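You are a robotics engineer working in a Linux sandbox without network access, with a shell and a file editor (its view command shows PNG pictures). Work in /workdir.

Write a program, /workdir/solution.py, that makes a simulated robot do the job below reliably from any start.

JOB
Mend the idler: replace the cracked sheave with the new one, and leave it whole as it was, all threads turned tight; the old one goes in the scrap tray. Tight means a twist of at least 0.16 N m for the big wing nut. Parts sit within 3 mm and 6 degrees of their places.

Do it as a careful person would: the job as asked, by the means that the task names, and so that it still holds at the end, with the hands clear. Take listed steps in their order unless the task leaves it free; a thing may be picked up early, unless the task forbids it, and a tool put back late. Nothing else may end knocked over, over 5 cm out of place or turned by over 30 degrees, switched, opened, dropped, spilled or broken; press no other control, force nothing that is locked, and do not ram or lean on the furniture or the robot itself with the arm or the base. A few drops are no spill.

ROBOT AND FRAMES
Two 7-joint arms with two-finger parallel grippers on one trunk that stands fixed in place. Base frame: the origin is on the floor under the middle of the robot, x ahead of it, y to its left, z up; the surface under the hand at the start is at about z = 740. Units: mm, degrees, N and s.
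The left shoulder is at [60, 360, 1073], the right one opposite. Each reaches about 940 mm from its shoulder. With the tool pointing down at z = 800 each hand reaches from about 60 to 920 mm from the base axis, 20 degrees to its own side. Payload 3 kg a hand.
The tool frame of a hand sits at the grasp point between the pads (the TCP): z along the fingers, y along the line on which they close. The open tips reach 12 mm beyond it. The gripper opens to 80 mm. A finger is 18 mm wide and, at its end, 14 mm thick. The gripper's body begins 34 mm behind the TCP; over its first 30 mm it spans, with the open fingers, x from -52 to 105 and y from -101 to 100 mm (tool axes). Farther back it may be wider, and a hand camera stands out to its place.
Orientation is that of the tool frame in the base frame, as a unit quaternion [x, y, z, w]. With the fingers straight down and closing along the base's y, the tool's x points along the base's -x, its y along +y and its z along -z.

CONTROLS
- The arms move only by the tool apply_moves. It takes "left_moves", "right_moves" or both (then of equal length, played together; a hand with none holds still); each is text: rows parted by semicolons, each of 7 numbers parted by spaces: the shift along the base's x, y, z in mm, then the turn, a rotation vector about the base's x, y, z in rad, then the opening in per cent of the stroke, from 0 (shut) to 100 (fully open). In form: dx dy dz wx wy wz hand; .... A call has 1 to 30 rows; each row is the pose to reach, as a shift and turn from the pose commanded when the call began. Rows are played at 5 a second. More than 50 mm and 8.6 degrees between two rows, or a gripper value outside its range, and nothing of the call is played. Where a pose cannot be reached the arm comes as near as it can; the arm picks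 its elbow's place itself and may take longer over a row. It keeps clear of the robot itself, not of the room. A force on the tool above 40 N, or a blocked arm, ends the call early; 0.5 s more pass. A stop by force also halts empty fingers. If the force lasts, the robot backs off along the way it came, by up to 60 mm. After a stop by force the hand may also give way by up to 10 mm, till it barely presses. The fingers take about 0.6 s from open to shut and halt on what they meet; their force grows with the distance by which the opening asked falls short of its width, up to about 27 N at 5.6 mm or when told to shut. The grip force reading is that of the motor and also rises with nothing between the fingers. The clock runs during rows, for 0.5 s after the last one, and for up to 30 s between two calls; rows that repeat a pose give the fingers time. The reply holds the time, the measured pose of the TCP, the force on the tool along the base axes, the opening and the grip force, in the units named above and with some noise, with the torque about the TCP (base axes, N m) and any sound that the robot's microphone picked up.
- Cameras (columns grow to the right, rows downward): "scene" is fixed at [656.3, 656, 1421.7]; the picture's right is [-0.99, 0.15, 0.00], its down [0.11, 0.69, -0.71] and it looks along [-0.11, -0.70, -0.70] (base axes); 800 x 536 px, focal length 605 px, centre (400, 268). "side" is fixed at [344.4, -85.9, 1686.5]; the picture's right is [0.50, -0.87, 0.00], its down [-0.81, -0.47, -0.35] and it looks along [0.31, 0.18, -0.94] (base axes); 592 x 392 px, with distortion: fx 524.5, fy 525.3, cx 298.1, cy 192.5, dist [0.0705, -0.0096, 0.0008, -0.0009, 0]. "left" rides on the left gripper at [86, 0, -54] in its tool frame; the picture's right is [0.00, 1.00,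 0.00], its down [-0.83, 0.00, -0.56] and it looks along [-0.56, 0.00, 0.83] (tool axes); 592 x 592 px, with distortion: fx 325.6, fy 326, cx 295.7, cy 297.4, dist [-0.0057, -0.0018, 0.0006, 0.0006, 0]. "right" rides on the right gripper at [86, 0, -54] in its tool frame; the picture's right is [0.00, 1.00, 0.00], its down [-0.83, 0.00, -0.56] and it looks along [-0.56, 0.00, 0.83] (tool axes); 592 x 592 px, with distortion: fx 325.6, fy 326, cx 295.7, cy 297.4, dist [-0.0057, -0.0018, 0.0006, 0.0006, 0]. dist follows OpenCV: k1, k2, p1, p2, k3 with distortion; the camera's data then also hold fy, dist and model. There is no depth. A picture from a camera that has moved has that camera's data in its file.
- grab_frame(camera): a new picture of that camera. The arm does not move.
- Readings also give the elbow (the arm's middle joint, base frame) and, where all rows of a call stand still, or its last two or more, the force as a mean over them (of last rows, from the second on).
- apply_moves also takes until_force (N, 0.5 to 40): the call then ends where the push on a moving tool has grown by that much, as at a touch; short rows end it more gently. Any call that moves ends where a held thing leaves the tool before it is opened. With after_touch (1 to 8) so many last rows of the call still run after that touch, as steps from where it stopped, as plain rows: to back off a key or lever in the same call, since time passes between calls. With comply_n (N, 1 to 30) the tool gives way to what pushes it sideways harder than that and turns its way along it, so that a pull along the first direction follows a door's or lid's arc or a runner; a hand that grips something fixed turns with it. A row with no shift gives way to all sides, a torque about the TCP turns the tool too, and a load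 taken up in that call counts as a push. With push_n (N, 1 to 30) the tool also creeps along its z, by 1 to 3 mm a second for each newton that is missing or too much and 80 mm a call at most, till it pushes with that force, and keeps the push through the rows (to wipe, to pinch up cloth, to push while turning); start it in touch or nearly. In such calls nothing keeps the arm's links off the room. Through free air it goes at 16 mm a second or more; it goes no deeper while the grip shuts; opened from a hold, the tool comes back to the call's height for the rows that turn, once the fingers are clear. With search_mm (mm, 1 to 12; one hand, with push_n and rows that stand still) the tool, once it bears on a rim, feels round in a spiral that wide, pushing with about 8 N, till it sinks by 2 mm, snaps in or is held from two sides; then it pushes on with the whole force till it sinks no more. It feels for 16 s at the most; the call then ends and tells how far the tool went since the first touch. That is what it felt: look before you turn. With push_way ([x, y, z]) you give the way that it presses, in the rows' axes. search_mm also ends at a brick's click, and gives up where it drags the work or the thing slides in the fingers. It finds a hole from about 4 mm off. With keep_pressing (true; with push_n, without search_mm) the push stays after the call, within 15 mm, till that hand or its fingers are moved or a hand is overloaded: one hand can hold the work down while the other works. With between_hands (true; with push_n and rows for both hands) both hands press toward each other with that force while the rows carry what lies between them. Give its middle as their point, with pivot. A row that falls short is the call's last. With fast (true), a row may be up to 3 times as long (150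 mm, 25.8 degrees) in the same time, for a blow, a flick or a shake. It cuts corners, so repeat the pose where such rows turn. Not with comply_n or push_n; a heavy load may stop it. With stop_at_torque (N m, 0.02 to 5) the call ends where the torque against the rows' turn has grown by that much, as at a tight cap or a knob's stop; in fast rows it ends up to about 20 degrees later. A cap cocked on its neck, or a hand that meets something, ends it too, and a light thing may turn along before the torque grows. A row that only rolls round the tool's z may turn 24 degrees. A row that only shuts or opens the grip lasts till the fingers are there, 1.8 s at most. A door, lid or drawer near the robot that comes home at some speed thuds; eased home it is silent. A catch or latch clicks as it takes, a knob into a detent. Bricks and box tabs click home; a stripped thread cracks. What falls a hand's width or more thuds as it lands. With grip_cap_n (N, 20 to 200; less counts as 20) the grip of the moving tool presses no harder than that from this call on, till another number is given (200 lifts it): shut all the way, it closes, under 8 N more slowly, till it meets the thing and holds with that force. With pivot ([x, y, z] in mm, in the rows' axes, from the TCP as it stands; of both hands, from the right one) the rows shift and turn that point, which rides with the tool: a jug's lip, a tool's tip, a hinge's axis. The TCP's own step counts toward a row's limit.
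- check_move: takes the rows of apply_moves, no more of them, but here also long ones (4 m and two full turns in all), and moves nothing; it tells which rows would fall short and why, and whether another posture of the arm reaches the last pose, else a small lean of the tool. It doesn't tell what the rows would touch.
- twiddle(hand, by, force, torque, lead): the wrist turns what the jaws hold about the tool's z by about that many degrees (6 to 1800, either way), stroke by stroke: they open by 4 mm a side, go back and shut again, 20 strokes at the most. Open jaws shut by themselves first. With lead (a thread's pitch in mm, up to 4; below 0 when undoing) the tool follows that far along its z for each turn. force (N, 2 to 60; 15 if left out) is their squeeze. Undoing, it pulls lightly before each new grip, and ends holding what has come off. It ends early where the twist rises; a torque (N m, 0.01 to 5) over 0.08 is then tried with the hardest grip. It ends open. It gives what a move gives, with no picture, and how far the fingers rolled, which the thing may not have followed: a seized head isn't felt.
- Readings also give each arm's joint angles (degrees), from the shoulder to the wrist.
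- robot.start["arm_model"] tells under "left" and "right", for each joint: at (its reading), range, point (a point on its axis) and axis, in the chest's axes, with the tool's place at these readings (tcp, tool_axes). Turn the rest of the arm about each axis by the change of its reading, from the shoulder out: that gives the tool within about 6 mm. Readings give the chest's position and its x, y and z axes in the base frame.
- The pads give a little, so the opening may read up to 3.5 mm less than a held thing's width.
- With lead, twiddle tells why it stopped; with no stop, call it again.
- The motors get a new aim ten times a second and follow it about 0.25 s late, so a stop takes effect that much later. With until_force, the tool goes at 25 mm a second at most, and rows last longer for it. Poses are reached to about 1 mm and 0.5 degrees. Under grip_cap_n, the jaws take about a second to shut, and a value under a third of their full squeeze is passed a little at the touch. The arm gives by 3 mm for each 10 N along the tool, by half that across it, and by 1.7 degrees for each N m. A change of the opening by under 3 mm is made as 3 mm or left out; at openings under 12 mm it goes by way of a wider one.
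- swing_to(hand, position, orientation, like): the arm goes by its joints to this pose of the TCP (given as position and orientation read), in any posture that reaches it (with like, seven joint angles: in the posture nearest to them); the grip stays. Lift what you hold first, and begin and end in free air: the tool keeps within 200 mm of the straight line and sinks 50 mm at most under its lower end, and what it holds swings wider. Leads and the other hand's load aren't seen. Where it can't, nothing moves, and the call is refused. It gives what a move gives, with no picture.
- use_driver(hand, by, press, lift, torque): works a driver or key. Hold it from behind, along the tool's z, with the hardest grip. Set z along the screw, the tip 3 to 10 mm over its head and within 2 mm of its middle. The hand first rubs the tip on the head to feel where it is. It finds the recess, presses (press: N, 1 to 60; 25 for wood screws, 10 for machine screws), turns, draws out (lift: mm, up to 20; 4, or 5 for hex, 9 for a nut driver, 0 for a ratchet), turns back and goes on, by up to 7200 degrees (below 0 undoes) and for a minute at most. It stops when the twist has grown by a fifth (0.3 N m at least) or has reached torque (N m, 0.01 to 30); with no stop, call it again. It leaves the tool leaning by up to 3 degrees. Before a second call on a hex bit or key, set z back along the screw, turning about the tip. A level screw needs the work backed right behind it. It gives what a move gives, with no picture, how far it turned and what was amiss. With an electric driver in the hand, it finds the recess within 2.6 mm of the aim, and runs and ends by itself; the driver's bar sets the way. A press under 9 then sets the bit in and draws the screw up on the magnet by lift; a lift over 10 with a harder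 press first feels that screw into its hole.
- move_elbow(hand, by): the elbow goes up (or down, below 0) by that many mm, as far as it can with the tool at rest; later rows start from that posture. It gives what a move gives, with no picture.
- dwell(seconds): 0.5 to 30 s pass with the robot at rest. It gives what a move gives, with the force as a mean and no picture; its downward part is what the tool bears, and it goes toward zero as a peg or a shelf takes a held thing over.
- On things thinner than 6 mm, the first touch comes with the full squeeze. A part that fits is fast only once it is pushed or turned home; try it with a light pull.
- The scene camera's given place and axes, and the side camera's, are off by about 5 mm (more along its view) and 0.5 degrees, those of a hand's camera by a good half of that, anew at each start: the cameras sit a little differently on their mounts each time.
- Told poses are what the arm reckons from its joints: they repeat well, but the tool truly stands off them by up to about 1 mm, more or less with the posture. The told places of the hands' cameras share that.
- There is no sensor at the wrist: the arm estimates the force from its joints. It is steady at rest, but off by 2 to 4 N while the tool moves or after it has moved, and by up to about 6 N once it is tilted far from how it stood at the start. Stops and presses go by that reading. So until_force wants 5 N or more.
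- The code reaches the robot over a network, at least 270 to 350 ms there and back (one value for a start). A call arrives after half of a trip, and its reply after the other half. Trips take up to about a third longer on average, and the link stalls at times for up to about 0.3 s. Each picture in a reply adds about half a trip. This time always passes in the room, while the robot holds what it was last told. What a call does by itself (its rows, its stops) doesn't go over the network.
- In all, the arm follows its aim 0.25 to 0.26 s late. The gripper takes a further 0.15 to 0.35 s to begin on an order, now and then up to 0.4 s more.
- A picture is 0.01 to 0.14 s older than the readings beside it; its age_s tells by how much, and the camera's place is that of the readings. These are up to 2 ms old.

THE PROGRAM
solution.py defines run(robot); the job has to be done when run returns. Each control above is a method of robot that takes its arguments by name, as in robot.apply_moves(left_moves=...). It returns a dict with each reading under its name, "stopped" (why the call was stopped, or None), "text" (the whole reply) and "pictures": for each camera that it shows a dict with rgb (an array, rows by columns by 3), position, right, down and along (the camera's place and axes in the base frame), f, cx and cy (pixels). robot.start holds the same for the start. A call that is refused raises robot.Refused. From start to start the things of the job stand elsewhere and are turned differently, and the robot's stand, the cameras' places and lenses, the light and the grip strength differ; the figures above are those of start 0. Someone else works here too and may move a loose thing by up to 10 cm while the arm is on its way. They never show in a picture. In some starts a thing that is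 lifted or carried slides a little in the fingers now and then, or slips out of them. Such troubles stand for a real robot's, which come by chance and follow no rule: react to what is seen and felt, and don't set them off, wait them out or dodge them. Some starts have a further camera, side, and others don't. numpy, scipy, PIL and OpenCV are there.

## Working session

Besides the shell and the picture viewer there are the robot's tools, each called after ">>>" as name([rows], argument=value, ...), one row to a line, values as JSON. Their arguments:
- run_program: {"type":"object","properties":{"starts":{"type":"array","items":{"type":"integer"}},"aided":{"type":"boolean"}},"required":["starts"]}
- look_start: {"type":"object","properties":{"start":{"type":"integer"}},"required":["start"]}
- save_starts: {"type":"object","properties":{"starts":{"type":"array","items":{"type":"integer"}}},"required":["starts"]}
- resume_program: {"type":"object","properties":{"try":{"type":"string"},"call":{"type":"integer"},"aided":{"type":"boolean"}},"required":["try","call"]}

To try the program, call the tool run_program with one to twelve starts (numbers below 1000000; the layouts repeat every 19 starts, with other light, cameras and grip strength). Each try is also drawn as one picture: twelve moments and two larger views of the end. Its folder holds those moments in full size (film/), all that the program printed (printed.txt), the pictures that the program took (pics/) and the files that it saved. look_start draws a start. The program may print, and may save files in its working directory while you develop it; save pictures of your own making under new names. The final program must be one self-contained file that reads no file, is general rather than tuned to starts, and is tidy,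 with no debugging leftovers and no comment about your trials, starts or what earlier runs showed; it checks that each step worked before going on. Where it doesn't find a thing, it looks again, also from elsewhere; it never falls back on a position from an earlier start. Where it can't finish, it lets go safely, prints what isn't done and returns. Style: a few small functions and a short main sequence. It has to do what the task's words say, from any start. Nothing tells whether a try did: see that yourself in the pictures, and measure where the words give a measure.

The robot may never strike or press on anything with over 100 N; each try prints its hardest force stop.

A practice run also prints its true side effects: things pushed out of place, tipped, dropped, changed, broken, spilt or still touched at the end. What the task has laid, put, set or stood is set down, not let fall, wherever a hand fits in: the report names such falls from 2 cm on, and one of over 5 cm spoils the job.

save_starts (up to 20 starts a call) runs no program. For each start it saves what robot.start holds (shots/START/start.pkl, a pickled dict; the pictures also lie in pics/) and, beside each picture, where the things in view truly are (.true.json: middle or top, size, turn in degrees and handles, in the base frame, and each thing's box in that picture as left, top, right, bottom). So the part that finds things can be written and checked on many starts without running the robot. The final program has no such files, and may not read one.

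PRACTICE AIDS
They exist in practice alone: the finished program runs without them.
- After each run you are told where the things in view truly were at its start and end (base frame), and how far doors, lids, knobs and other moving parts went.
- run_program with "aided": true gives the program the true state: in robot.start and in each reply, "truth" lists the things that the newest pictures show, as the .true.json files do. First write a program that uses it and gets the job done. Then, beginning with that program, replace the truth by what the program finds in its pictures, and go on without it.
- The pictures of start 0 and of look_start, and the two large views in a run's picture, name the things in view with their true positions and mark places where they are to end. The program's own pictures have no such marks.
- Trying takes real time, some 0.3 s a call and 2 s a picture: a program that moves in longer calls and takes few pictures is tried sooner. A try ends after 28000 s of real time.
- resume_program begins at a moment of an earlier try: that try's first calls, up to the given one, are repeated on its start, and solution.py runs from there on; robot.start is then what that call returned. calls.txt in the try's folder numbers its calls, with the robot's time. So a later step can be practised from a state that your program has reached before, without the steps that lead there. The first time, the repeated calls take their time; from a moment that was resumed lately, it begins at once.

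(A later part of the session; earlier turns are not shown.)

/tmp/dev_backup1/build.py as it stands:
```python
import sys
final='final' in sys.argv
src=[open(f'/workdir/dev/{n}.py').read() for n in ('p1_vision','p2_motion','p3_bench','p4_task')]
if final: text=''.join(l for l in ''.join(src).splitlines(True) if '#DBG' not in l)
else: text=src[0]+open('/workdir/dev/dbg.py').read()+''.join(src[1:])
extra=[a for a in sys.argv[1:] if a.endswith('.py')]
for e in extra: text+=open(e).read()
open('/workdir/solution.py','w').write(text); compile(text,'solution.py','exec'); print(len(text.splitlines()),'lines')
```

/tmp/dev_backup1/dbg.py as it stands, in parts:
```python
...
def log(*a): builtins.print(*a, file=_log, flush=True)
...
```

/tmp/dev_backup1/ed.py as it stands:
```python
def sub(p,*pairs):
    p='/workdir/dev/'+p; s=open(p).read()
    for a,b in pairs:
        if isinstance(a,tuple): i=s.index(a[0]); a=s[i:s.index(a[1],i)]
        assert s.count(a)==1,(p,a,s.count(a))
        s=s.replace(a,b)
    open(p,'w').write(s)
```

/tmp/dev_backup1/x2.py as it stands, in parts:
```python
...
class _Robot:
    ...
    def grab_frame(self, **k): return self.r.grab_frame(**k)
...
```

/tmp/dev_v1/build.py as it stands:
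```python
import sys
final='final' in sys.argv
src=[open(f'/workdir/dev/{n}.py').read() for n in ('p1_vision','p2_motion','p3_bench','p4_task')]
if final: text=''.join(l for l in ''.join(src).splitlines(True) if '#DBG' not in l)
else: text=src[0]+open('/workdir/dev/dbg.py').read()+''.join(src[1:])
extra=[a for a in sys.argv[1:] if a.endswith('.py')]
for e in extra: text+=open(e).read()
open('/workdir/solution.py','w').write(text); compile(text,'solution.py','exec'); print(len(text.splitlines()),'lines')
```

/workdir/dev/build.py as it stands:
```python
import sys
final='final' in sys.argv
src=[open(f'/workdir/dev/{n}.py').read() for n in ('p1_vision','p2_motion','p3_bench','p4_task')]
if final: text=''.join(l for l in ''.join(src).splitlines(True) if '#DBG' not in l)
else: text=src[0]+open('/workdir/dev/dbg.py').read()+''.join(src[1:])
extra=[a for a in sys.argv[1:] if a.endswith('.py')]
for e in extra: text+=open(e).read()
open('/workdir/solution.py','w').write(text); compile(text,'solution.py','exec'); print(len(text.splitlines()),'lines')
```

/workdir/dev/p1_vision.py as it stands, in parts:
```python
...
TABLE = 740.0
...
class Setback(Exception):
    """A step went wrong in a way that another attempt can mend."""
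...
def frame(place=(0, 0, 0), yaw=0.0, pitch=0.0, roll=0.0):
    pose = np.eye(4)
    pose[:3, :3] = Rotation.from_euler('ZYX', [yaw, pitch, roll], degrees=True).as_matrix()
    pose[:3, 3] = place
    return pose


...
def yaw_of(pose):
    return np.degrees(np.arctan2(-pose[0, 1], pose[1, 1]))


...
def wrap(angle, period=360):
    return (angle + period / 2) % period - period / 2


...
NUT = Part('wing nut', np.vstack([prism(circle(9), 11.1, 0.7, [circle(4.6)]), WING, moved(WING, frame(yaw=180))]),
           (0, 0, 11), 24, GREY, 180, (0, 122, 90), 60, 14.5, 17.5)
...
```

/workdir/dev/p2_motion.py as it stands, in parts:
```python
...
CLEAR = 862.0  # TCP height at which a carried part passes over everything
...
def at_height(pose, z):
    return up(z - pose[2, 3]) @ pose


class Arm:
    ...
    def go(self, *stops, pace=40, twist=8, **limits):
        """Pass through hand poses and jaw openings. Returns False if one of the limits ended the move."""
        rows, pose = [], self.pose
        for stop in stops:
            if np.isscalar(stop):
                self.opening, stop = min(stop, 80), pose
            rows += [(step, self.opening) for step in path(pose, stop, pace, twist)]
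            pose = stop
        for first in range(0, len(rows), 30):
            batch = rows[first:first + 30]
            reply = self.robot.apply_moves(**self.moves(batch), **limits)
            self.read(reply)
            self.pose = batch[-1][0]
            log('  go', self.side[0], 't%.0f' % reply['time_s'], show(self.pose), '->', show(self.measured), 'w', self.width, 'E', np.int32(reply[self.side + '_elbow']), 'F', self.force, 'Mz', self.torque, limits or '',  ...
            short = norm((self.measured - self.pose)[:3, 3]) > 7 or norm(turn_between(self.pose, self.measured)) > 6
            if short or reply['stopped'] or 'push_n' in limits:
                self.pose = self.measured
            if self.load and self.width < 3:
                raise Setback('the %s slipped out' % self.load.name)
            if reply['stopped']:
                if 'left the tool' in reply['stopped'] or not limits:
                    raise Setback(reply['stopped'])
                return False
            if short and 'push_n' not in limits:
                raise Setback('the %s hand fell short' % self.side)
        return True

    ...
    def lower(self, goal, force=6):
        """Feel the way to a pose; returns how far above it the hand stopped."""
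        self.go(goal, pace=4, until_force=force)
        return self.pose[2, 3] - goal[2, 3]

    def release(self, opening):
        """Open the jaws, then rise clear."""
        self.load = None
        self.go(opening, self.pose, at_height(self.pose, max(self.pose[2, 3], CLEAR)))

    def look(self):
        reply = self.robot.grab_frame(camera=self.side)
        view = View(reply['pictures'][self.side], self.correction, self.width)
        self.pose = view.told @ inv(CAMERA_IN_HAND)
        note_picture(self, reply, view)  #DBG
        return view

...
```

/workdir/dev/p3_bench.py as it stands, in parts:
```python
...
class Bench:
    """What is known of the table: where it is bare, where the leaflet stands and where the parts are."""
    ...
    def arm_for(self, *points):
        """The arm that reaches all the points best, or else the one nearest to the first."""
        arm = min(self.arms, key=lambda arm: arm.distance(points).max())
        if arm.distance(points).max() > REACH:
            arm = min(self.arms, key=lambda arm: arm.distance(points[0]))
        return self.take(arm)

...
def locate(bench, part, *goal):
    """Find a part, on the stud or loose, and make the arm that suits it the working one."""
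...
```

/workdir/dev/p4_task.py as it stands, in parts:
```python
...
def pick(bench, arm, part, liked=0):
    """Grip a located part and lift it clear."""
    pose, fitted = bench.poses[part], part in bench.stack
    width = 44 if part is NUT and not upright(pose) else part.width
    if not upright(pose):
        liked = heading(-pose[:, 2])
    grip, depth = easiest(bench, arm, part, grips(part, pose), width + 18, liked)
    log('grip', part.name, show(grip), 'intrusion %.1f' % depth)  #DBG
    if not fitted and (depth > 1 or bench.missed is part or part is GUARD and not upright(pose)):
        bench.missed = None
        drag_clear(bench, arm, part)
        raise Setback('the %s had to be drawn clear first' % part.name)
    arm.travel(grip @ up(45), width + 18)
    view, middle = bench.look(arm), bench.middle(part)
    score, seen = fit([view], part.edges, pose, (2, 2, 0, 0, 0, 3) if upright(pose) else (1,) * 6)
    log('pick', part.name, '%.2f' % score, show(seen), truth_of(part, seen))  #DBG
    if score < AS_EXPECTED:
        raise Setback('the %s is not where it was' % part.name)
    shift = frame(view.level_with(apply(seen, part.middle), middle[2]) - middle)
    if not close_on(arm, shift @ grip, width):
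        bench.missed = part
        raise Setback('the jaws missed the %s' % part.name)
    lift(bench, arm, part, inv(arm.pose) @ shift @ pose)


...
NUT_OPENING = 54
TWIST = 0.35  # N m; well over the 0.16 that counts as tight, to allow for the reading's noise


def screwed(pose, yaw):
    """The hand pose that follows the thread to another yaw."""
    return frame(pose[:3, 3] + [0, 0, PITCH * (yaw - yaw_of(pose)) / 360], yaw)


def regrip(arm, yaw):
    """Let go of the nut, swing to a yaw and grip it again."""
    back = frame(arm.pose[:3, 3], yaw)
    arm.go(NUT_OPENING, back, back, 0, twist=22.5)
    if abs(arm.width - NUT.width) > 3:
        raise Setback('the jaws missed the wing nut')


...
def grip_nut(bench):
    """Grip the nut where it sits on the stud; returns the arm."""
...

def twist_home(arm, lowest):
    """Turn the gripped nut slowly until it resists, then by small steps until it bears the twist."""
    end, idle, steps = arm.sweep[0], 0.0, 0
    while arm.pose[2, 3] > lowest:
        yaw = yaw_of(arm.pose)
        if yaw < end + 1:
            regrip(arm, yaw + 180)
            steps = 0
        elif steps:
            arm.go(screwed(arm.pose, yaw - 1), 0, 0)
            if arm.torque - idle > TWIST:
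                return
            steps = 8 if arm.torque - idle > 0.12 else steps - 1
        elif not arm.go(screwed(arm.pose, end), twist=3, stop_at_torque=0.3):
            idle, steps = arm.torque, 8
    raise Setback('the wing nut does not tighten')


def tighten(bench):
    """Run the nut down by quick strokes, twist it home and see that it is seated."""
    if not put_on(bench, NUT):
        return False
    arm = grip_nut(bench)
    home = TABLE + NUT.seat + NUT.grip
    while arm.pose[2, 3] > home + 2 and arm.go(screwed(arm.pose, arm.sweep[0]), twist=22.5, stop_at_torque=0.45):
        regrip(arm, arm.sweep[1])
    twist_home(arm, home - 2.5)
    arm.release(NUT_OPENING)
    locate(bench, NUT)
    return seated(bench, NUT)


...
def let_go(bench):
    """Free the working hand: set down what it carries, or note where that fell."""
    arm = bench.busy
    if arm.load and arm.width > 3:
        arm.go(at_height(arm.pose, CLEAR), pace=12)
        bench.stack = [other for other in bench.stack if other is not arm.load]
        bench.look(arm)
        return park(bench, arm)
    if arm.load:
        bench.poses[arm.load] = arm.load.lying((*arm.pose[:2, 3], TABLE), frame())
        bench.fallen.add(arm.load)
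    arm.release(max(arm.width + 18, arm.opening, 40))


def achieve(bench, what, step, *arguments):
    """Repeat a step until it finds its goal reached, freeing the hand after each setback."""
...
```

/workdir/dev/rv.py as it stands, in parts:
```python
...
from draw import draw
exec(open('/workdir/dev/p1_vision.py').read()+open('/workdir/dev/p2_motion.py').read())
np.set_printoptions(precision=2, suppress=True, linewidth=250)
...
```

View /workdir/runs/023_start21/film.png

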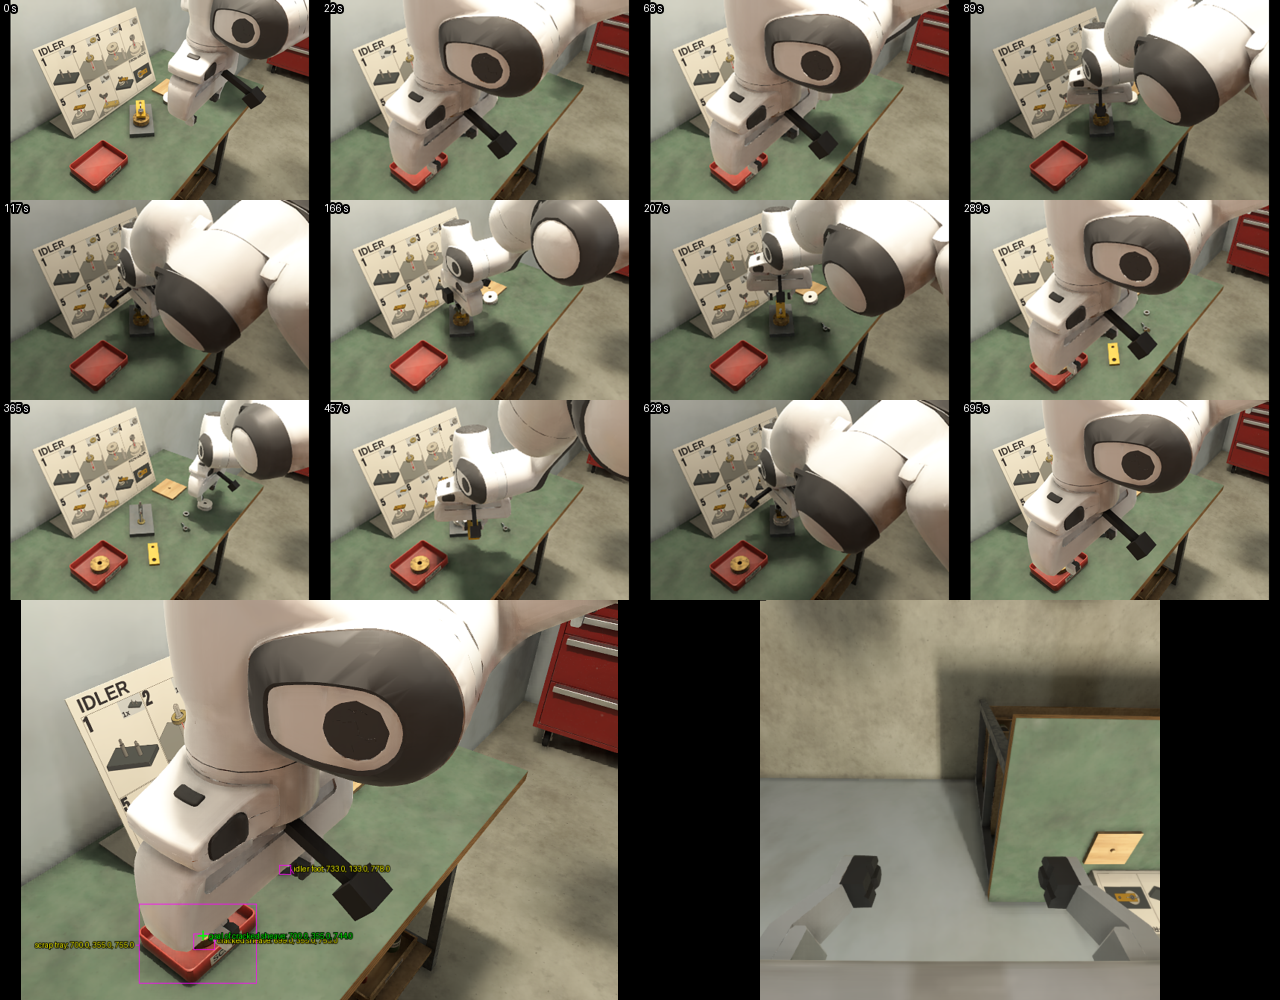

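```bash
cd /workdir; for k in 30 25 29; do echo "== $k"; awk '/== tighten/{p=1} /== check/{p=0} p' runs/023_start$k/log.txt | grep '^  go' | sed 's/E \[[^]]*\]//; s/stops so far.*//; s/ t-\?[0-9.]*,-\?[0-9.]*\]/]/g' | cut -c1-200 | tail -26 | head -23; done
```

```text
== 30
  go r t580 [604.2 -23.2 815.1 y97.2] -> [604.2 -23.4 815.1 y97.4] w 17.0  F [1.5, 0.9, 0.4] Mz 0.01  
  go r t581 [604.2 -23.2 815.1 y96.2] -> [604.1 -23.4 815.1 y96.5] w 17.0  F [0.7, 0.8, 0.8] Mz 0.13  
  go r t582 [604.2 -23.2 815.1 y95.2] -> [604.1 -23.4 815.2 y95.4] w 17.0  F [0.8, 0.2, 1.5] Mz 0.05  
  go r t584 [604.2 -23.2 815.1 y94.2] -> [604.1 -23.4 815.2 y94.6] w 17.0  F [0.4, 0.2, 0.7] Mz 0.06  
  go r t585 [604.2 -23.2 815.1 y93.2] -> [604.1 -23.3 815.2 y93.4] w 16.8  F [0.5, 0.0, 0.9] Mz 0.04  
  go r t587 [604.2 -23.2 815.1 y92.2] -> [604.0 -23.4 815.2 y92.4] w 16.8  F [0.7, -0.4, 1.2] Mz 0.06  
  go r t588 [604.2 -23.2 815.1 y91.2] -> [604.1 -23.3 815.2 y91.5] w 16.8  F [0.3, 0.2, 0.4] Mz 0.07  
  go r t590 [604.2 -23.2 815.1 y90.2] -> [604.1 -23.3 815.2 y90.4] w 16.8  F [-0.6, 1.1, 1.0] Mz 0.15  
  go r t591 [604.2 -23.2 815.1 y89.2] -> [604.1 -23.4 815.1 y89.4] w 16.8  F [0.9, 0.6, 0.9] Mz 0.07  
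  go r t592 [604.2 -23.2 815.0 y88.2] -> [604.1 -23.5 815.1 y88.2] w 16.8  F [-0.1, 0.4, 0.6] Mz 0.04  
  go r t594 [604.2 -23.2 815.0 y87.2] -> [604.0 -23.5 815.1 y87.4] w 16.8  F [0.4, 0.4, 0.2] Mz -0.01  
  go r t595 [604.2 -23.2 815.0 y86.2] -> [604.0 -23.5 815.1 y86.5] w 16.8  F [0.4, 1.0, 0.9] Mz -0.02  
  go r t596 [604.2 -23.2 815.0 y85.2] -> [604.0 -23.5 815.1 y85.5] w 16.8  F [1.2, 1.8, 1.2] Mz 0.0  
  go r t598 [604.2 -23.2 815.0 y84.2] -> [604.0 -23.5 815.1 y84.5] w 16.8  F [0.8, 0.6, 1.2] Mz -0.05  
  go r t599 [604.2 -23.2 815.0 y83.2] -> [604.0 -23.4 815.1 y83.5] w 16.8  F [-0.5, 0.3, 1.9] Mz 0.02  
  go r t601 [604.2 -23.2 815.0 y82.2] -> [604.0 -23.3 815.1 y82.7] w 16.8  F [1.0, 0.4, 1.7] Mz 0.03  
  go r t602 [604.2 -23.2 815.0 y81.2] -> [604.0 -23.3 815.1 y81.4] w 16.8  F [0.2, -0.7, 1.6] Mz 0.04  
  go r t604 [604.2 -23.2 815.0 y80.2] -> [604.0 -23.3 815.1 y80.7] w 16.8  F [0.8, -1.1, 2.7] Mz 0.08  
  go r t605 [604.2 -23.2 815.0 y79.2] -> [603.9 -23.3 815.1 y79.4] w 16.8  F [0.2, -0.7, 2.4] Mz 0.16  
  go r t606 [604.2 -23.2 815.0 y78.2] -> [603.9 -23.4 815.1 y78.6] w 16.8  F [-0.9, -0.3, 1.1] Mz 0.13  
  go r t608 [604.2 -23.2 815.0 y77.2] -> [603.9 -23.4 815.1 y77.5] w 16.8  F [-0.1, 0.7, 1.1] Mz 0.09  
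  go r t609 [604.2 -23.2 815.0 y76.2] -> [603.9 -23.4 815.1 y76.7] w 16.8  F [0.1, 0.0, 1.6] Mz 0.13  
  go r t611 [604.2 -23.2 815.0 y75.2] -> [603.9 -23.4 815.1 y75.6] w 16.8  F [0.4, -1.0, 1.1] Mz 0.18  
== 25
  go l t618 [692.1 3.6 815.2 y-18.0] -> [692.1 3.5 815.2 y-18.1] w 17.3  F [-0.3, 0.1, -1.2] Mz 0.02  
  go l t620 [692.1 3.6 815.2 y-19.0] -> [692.1 3.5 815.2 y-18.9] w 17.3  F [-0.7, 0.2, -2.0] Mz 0.06  
  go l t621 [692.1 3.6 815.2 y-20.0] -> [692.1 3.5 815.2 y-19.9] w 17.3  F [-0.9, 0.6, -1.3] Mz 0.09  
  go l t623 [692.1 3.6 815.2 y-21.0] -> [692.1 3.5 815.2 y-20.9] w 17.3  F [0.3, 0.5, -0.7] Mz 0.02  
  go l t632 [692.1 3.6 814.8 y-110.0] -> [691.8 3.3 814.9 y-110.2] w 17.3  F [0.8, 0.4, -1.9] Mz 0.13 {'stop_at_torque': 0.3} 
  go l t636 [692.1 3.6 814.8 y70.0] -> [692.0 3.7 815.1 y70.0] w 17.3  F [-0.5, 1.5, -1.0] Mz -0.03  
  go l t644 [692.1 3.6 814.5 y-20.0] -> [692.2 3.3 814.8 y-20.1] w 17.3  F [0.6, 0.8, -1.4] Mz -0.12 {'stop_at_torque': 0.3} 
  go l t648 [692.1 3.6 814.2 y-110.0] -> [692.1 3.2 814.7 y-45.3] w 17.3  F [-0.5, 0.1, -1.6] Mz 0.07 {'stop_at_torque': 0.3} stopped in row 10 (left hand): the torque grew by the amount asked; the co
  go l t650 [692.1 3.2 814.7 y-46.3] -> [692.1 3.2 814.7 y-46.3] w 17.3  F [0.4, 0.5, -0.4] Mz 0.01  
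  go l t651 [692.1 3.2 814.7 y-47.3] -> [692.1 3.2 814.7 y-47.2] w 17.3  F [0.7, 0.1, 0.1] Mz 0.04  
  go l t653 [692.1 3.2 814.7 y-48.3] -> [692.1 3.2 814.7 y-48.2] w 17.3  F [0.3, 0.4, -0.3] Mz 0.03  
  go l t654 [692.1 3.2 814.7 y-49.3] -> [692.1 3.2 814.7 y-49.2] w 17.3  F [0.9, 1.2, -0.7] Mz 0.01  
  go l t656 [692.1 3.2 814.7 y-50.3] -> [692.1 3.2 814.7 y-50.2] w 17.3  F [-0.3, 1.9, -1.7] Mz -0.08  
  go l t657 [692.1 3.2 814.7 y-51.3] -> [692.1 3.2 814.7 y-51.4] w 17.3  F [1.3, 1.2, -1.9] Mz -0.09  
  go l t659 [692.1 3.2 814.7 y-52.3] -> [692.1 3.2 814.6 y-52.4] w 17.3  F [1.1, 0.1, -0.7] Mz -0.04  
  go l t660 [692.1 3.2 814.7 y-53.3] -> [692.1 3.2 814.6 y-53.3] w 17.3  F [0.8, 0.3, -0.8] Mz -0.07  
  go l t666 [692.1 3.2 814.5 y-110.0] -> [692.0 3.4 814.4 y-110.0] w 17.3  F [0.9, 1.3, -0.2] Mz 0.07 {'stop_at_torque': 0.3} 
  go l t671 [692.1 3.2 814.5 y70.0] -> [691.9 3.3 814.6 y69.9] w 17.3  F [-2.5, 1.5, 0.4] Mz 0.05  
  go l t677 [692.1 3.2 814.2 y-20.0] -> [692.0 3.6 814.7 y20.3] w 17.3  F [-0.7, -1.3, -1.0] Mz -0.15 {'stop_at_torque': 0.3} stopped in row 18 (left hand): the torque grew by the amount asked; the co
  go l t679 [692.0 3.6 814.7 y19.3] -> [692.0 3.6 814.7 y19.6] w 17.3  F [-0.8, -0.7, -1.7] Mz 0.07  
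  go l t680 [692.0 3.6 814.7 y18.3] -> [692.1 3.7 814.6 y18.9] w 17.3  F [-0.4, 0.0, -0.7] Mz 0.19  
  go l t682 [692.0 3.6 814.7 y17.3] -> [692.1 3.6 814.6 y17.7] w 17.3  F [0.3, -1.1, -0.7] Mz 0.23  
  go l t684 [692.0 3.6 862.0 y17.3] -> [691.4 3.4 862.0 y17.4] w 54.0  F [1.4, -0.6, -1.3] Mz -0.06  
== 29
  go l t588 [761.7 92.3 815.7 y-110.0] -> [761.3 92.2 815.5 y-109.7] w 17.1  F [0.5, 0.3, 0.8] Mz -0.15 {'stop_at_torque': 0.3}  
  go l t592 [761.7 92.3 815.7 y70.0] -> [761.5 92.6 815.6 y70.2] w 17.1  F [-0.6, 2.0, 0.4] Mz 0.03   
  go l t599 [761.7 92.3 815.3 y-20.0] -> [761.6 93.1 815.3 y-20.1] w 17.1  F [-2.4, 1.7, 2.8] Mz -0.14 {'stop_at_torque': 0.3}  
  go l t609 [761.7 92.3 815.0 y-110.0] -> [761.9 93.2 814.9 y-109.5] w 17.1  F [0.2, 5.0, 1.0] Mz 0.0 {'stop_at_torque': 0.3}  
  go l t614 [761.7 92.3 815.0 y70.0] -> [761.6 92.0 815.5 y70.2] w 17.1  F [0.4, 0.7, 0.4] Mz -0.08   
  go l t616 [761.7 92.3 814.7 y-20.0] -> [761.4 92.1 815.5 y53.6] w 17.1  F [1.5, 0.6, 0.9] Mz -0.18 {'stop_at_torque': 0.3} stopped in row 7 (left hand): the torque grew by the amount asked; the comm
  go l t618 [761.4 92.1 815.5 y52.6] -> [761.5 92.1 815.5 y53.2] w 17.1  F [1.6, 0.5, 0.9] Mz 0.06   
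  go l t619 [761.4 92.1 815.5 y51.6] -> [761.4 92.1 815.5 y52.1] w 16.8  F [1.8, 0.5, 0.9] Mz 0.01   
  go l t620 [761.4 92.1 815.5 y50.6] -> [761.4 92.1 815.5 y51.1] w 16.8  F [1.9, 0.3, 0.7] Mz -0.01   
  go l t622 [761.4 92.1 815.5 y49.6] -> [761.3 92.1 815.5 y49.7] w 16.8  F [1.6, 0.4, 1.2] Mz 0.0   
  go l t623 [761.4 92.1 815.5 y48.6] -> [761.3 92.0 815.5 y48.9] w 16.8  F [1.5, 0.4, 1.1] Mz -0.04   
  go l t625 [761.4 92.1 815.5 y47.6] -> [761.3 92.0 815.5 y48.0] w 16.8  F [1.3, 0.4, 0.8] Mz -0.09   
  go l t626 [761.4 92.1 815.5 y46.6] -> [761.3 92.0 815.5 y47.1] w 16.8  F [1.0, 0.0, 0.7] Mz -0.04   
  go l t628 [761.4 92.1 815.5 y45.6] -> [761.3 92.1 815.5 y46.0] w 16.8  F [1.8, 0.4, 0.2] Mz -0.08   
  go l t629 [761.4 92.1 815.5 y44.6] -> [761.3 92.1 815.5 y45.0] w 16.8  F [1.6, 0.0, 0.0] Mz -0.01   
  go l t630 [761.4 92.1 815.5 y43.6] -> [761.3 92.1 815.5 y44.0] w 16.8  F [1.4, -0.3, -0.5] Mz 0.0   
  go l t632 [761.4 92.1 815.5 y42.6] -> [761.2 92.1 815.5 y43.2] w 16.8  F [1.5, -0.4, -0.2] Mz 0.07   
  go l t633 [761.4 92.1 815.5 y41.6] -> [761.2 92.1 815.5 y41.9] w 16.8  F [1.3, -0.3, 0.1] Mz 0.06   
  go l t635 [761.4 92.1 815.5 y40.6] -> [761.2 92.1 815.5 y41.3] w 16.8  F [0.9, 0.3, 0.0] Mz 0.08   
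  go l t636 [761.4 92.1 815.5 y39.6] -> [761.2 92.1 815.5 y40.0] w 16.8  F [0.8, -0.2, 0.0] Mz 0.1   
  go l t638 [761.4 92.1 815.4 y38.6] -> [761.2 92.1 815.5 y39.4] w 16.8  F [0.7, 0.0, 0.5] Mz 0.17   
  go l t639 [761.4 92.1 815.4 y37.6] -> [761.2 92.2 815.5 y38.3] w 16.8  F [1.5, -0.4, 0.4] Mz 0.14   
  go l t641 [761.4 92.1 815.4 y36.6] -> [761.2 92.2 815.5 y37.1] w 16.8  F [1.3, -0.3, 0.4] Mz 0.21   
```

```bash
cd /workdir; grep -n ' 6[01][0-9]\.[0-9] s' runs/023_start30/calls.txt | cut -c1-60 | head -20; for k in 25 29; do tail -22 runs/023_start$k/calls.txt | cut -c1-40 | tr '\n' '|'; echo; done
cat > dev/x6.py <<'EOF'

# practice only: true twist by letting go, against the angle turned
def run(robot):
    arms = [Arm(robot, s) for s in ('left', 'right')]; arm = min(arms, key=lambda a: a.pose[2, 3]); arm.opening = 0
    arm.pose = frame(arm.pose[:3, 3], yaw_of(arm.pose))
    def state():
        r = robot.grab_frame(camera=arm.side)
        return [(t['name'][:8], t['yaw'], t['centre']) for t in r.get('truth', []) if t['name'] in ('idler foot', 'big wing nut')]
    for n in (0, 2, 3, 4, 5, 6, 8, 10, 12, 14, 16, 20):
        seq = []
        for _ in range(n):
            arm.go(screwed(arm.pose, yaw_of(arm.pose) - 1), 0, 0); seq.append(arm.torque)
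        arm.go(0, 0); loaded = arm.torque; y0 = yaw_of(arm.measured)
        arm.go(30, 30, 30); free = arm.torque
        log('TWIST n', n, 'yaw %.1f lag %.2f' % (yaw_of(arm.pose), y0 - yaw_of(arm.measured)), 'loaded', loaded, 'free', free, 'twist %.2f' % (loaded - free), seq, state())
        arm.go(0, 0); log('TWIST reclosed', arm.torque, arm.width)
        if loaded - free > 1.2: break
    arm.release(54)
EOF
python3 dev/build.py dev/x6.py
```

```text
300:300 600.8 s apply_moves
301:301 602.2 s apply_moves
302:302 603.6 s apply_moves
303:303 605.0 s apply_moves
304:304 606.4 s apply_moves
305:305 607.8 s apply_moves
306:306 609.2 s apply_moves
307:307 610.7 s apply_moves
308:308 612.6 s apply_moves
309:309 615.5 s apply_moves
310:310 615.9 s grab_frame
311:311 617.4 s apply_moves
312:312 617.7 s grab_frame
316 666.3 s apply_moves|317 671.2 s apply_moves|318 677.2 s apply_moves|319 678.7 s apply_moves|320 680.1 s apply_moves|321 681.6 s apply_moves|322 683.8 s apply_moves|323 687.9 s apply_moves|324 691.2 s apply_moves|325 691.5 s grab_frame|326 693.0 s apply_moves|327 693.4 s grab_frame|328 699.8 s apply_moves|329 702.5 s apply_moves|330 702.9 s grab_frame|331 704.5 s apply_moves|332 704.9 s grab_frame|333 707.6 s apply_moves|334 707.9 s grab_frame|335 709.7 s apply_moves|336 710.1 s grab_frame|337 713.7 s apply_moves|
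314 630.5 s apply_moves|315 632.0 s apply_moves|316 633.4 s apply_moves|317 634.9 s apply_moves|318 636.3 s apply_moves|319 637.7 s apply_moves|320 639.1 s apply_moves|321 640.6 s apply_moves|322 642.9 s apply_moves|323 644.7 s apply_moves|324 645.1 s grab_frame|325 646.6 s apply_moves|326 646.9 s grab_frame|327 650.9 s apply_moves|328 651.2 s grab_frame|329 652.9 s apply_moves|330 653.2 s grab_frame|331 656.2 s apply_moves|332 656.6 s grab_frame|333 658.8 s apply_moves|334 659.1 s grab_frame|335 663.7 s apply_moves|
1153 lines
```

>>> resume_program(try="023_start30", call=307, aided=true)

```text
start 30: the program ran to its end; ended at 817 s after 149 calls; force stops 0; side effects: none; picture: runs/024_start30/film.png
truly, at the start (base frame, mm): idler foot middle [591.0, -40.0, 778.0], turned -128.0 degrees; sheave middle [663.0, -181.0, 749.0], turned 63.0 degrees; idler spacer middle [605.0, -23.0, 787.0], turned -128.0 degrees; yellow cable guard middle [589.0, -43.0, 796.0], turned -128.0 degrees; big wing nut middle [605.0, -23.0, 811.0], turned -128.0 degrees; cracked sheave middle [605.0, -23.0, 773.0], turned -128.0 degrees; scrap tray top [700.0, 205.0, 744.0], turned -90.0 degrees; sheave board middle [705.0, -260.0, 748.0], turned -88.0 degrees; scrap tray middle [700.0, 205.0, 755.0], turned -90.0 degrees; idler leaflet middle [909.0, -100.0, 885.0], turned -92.0 degrees
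truly, at the end (base frame, mm): idler foot middle [583.0, -17.0, 778.0], turned 162.0 degrees; sheave middle [604.0, -24.0, 773.0], turned 24.0 degrees; idler spacer middle [604.0, -24.0, 787.0], turned 157.0 degrees; yellow cable guard middle [580.0, -17.0, 796.0], turned 163.0 degrees; big wing nut middle [604.0, -24.0, 811.0], turned -166.0 degrees; cracked sheave middle [699.0, 204.0, 753.0], turned -128.0 degrees; scrap tray top [700.0, 205.0, 744.0], turned -90.0 degrees; scrap tray middle [700.0, 205.0, 755.0], turned -90.0 degrees; sheave board middle [707.0, -259.0, 748.0], turned -90.0 degrees; idler leaflet middle [909.0, -100.0, 885.0], turned -92.0 degrees; duster middle [774.0, 579.0, 760.0], its own corners [[704.0, 493.0, 741.0], [802.0, 536.0, 741.0], [869.0, 698.0, 758.0], [751.0, 512.0, 798.0]], 27% lying open
```

```bash
cd /workdir; grep TWIST runs/024_start30/log.txt | cut -c1-330; grep -c heard runs/024_start30/log.txt
```

```text
TWIST n 0 yaw 75.6 lag 0.57 loaded 0.17 free -0.03 twist 0.20 [] [('idler fo', -128.0, [590.0, -40.0, 778.0]), ('big wing', -85.0, [604.0, -23.0, 811.0])]
TWIST reclosed -0.01 16.8
TWIST n 2 yaw 73.6 lag 0.48 loaded 0.18 free -0.03 twist 0.21 [0.17, 0.2] [('idler fo', -128.0, [590.0, -40.0, 778.0]), ('big wing', -86.0, [604.0, -23.0, 811.0])]
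TWIST reclosed -0.01 16.8
TWIST n 3 yaw 70.6 lag 0.00 loaded 0.06 free -0.06 twist 0.12 [0.14, 0.09, 0.1] [('idler fo', -128.0, [590.0, -40.0, 778.0]), ('big wing', -86.0, [604.0, -23.0, 811.0])]
TWIST reclosed -0.05 16.8
TWIST n 4 yaw 66.6 lag 0.00 loaded 0.04 free 0.02 twist 0.02 [0.16, 0.19, 0.17, 0.03] [('idler fo', -128.0, [590.0, -40.0, 778.0]), ('big wing', -86.0, [604.0, -23.0, 811.0])]
TWIST reclosed 0.02 17.0
TWIST n 5 yaw 61.6 lag 0.00 loaded 0.09 free 0.01 twist 0.08 [0.13, 0.11, 0.09, 0.04, 0.12] [('idler fo', -128.0, [590.0, -40.0, 778.0]), ('big wing', -86.0, [604.0, -23.0, 811.0])]
TWIST reclosed 0.0 17.0
TWIST n 6 yaw 55.6 lag 0.51 loaded 0.19 free -0.06 twist 0.25 [0.14, 0.23, 0.19, 0.19, 0.17, 0.19] [('idler fo', -128.0, [590.0, -40.0, 778.0]), ('big wing', -89.0, [604.0, -23.0, 811.0])]
TWIST reclosed 0.06 17.0
TWIST n 8 yaw 47.6 lag 0.87 loaded 0.17 free -0.01 twist 0.18 [0.17, 0.22, 0.25, 0.22, 0.28, 0.3, 0.22, 0.2] [('idler fo', -128.0, [590.0, -40.0, 778.0]), ('big wing', -96.0, [604.0, -23.0, 811.0])]
TWIST reclosed 0.21 17.2
TWIST n 10 yaw 37.6 lag 1.56 loaded 0.67 free -0.13 twist 0.80 [0.58, 0.79, 0.83, 0.89, 0.89, 0.79, 0.81, 0.79, 0.78, 0.67] [('idler fo', -136.0, [588.0, -40.0, 778.0]), ('big wing', -104.0, [604.0, -24.0, 811.0])]
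TWIST reclosed 0.5 17.7
TWIST n 12 yaw 25.6 lag 1.19 loaded 0.65 free 0.06 twist 0.59 [0.62, 0.67, 0.65, 0.57, 0.65, 0.61, 0.74, 0.59, 0.59, 0.69, 0.71, 0.64] [('idler fo', -148.0, [585.0, -36.0, 778.0]), ('big wing', -116.0, [604.0, -24.0, 811.0])]
TWIST reclosed 0.5 17.5
TWIST n 14 yaw 11.6 lag 1.04 loaded 0.65 free 0.05 twist 0.60 [0.83, 0.75, 0.71, 0.66, 0.6, 0.59, 0.44, 0.64, 0.69, 0.74, 0.62, 0.73, 0.71, 0.69] [('idler fo', -162.0, [583.0, -31.0, 778.0]), ('big wing', -130.0, [604.0, -24.0, 811.0])]
TWIST reclosed 0.48 17.5
TWIST n 16 yaw -4.4 lag 0.00 loaded 0.48 free -0.12 twist 0.60 [0.73, 0.67, 0.59, 0.71, 0.72, 0.66, 0.63, 0.49, 0.61, 0.69, 0.68, 0.69, 0.67, 0.57, 0.76, 0.47] [('idler fo', -178.0, [582.0, -25.0, 778.0]), ('big wing', -146.0, [604.0, -24.0, 811.0])]
TWIST reclosed 0.31 17.2
TWIST n 20 yaw -24.4 lag -0.25 loaded 0.74 free -0.12 twist 0.86 [0.59, 0.6, 0.51, 0.54, 0.81, 0.53, 0.78, 0.84, 0.72, 0.73, 0.85, 0.69, 0.77, 0.98, 0.91, 0.75, 0.7, 0.65, 0.87, 0.78] [('idler fo', 162.0, [583.0, -17.0, 778.0]), ('big wing', -166.0, [604.0, -24.0, 811.0])]
TWIST reclosed 0.21 17.2
0
```

```bash
cd /workdir; export PYTHONPATH=$PYTHONPATH:/workdir/dev; python3 - <<'EOF'
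from ed import sub
sub('p4_task.py',
(("TWIST = 0.35","\n\n\ndef screwed"),"TWIST = 0.4  # N m: well over the 0.16 that counts as tight, and under what turns the loose foot"),
(("def twist_home(arm, lowest):","def tighten(bench):"),
'''def twist_borne(arm):
    """Let go of the nut and tell what twist it bore: the reading's error stays the same while the arm rests."""
    loaded = arm.torque
    arm.go(30, 30)
    log('TWIST', loaded, arm.torque)  #DBG
    return loaded - arm.torque


def twist_home(arm, lowest):
    """Turn the gripped nut slowly until it resists, then by small steps until it bears the twist."""
    end, steps = arm.sweep[0], 0
    while arm.pose[2, 3] > lowest:
        yaw = yaw_of(arm.pose)
        if yaw < end + 2:
            regrip(arm, yaw + 180)
        elif steps:
            arm.go(0, screwed(arm.pose, yaw - 2), 0, 0)
            steps = 6 if arm.torque > 0.12 else steps - 1
            if arm.torque > TWIST - 0.1 and twist_borne(arm) > TWIST:
                return
        elif not arm.go(screwed(arm.pose, end), twist=3, stop_at_torque=0.3):
            steps = 6
    raise Setback('the wing nut does not tighten')


'''),
(("    if arm.load and arm.width > 3:\n        arm.go(at_height(arm.pose, CLEAR), pace=12)\n","        bench.look(arm)"),
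"""    if arm.load:
        with suppress(Setback):
            arm.go(at_height(arm.pose, CLEAR), 0, pace=12)
    if arm.load and arm.width > 3:
        bench.stack = [other for other in bench.stack if other is not arm.load]
"""),
)
sub('p2_motion.py',
(("            if self.load and self.width < 3:","            if short and 'push_n'"),
"""            if self.load and (self.width < 3 or 'left the tool' in str(reply['stopped'])):
                raise Setback('the %s slipped' % self.load.name)
            if reply['stopped']:
                if not limits:
                    raise Setback(reply['stopped'])
                return False
"""),
("pace=4, until_force","pace=3, until_force"))
EOF
cat > dev/x7.py <<'EOF'

# practice only: loosen the nut, tighten it, then see how much further it goes
def run(robot):
    bench = Bench(robot); achieve(bench, 'bearings', get_bearings)
    arm = bench.arm_for(bench.stud); achieve(bench, 'cal', calibrate, arm)
    def state():
        r = robot.grab_frame(camera=arm.side); t = {t['name']: t for t in r['truth']}
        f, n = t.get('idler foot'), t.get('big wing nut')
        return f and n and 'foot %s %.0f nut-foot %.0f nut-hand %.0f' % (f['centre'][:2], f['yaw'], wrap(n['yaw'] - f['yaw']), wrap(n['yaw'] - yaw_of(arm.pose), 180))
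    locate(bench, NUT); grip_nut(bench); log('STATE start', state())
    for _ in range(2):
        arm.go(screwed(arm.pose, arm.sweep[1]), twist=22.5); regrip(arm, arm.sweep[0])
    arm.release(54); locate(bench, NUT); grip_nut(bench); log('STATE loose', state())
    twist_home(arm, TABLE + NUT.seat + NUT.grip - 2.5); log('STATE tight', state())
    for n in range(5):
        if yaw_of(arm.pose) < arm.sweep[0] - 15: break
        arm.go(0, screwed(arm.pose, yaw_of(arm.pose) - 4), 0, 0, twist=2); log('STATE more %.2f' % twist_borne(arm), state())
    arm.release(54)
EOF
python3 dev/build.py dev/x7.py
```

```text
1162 lines
```

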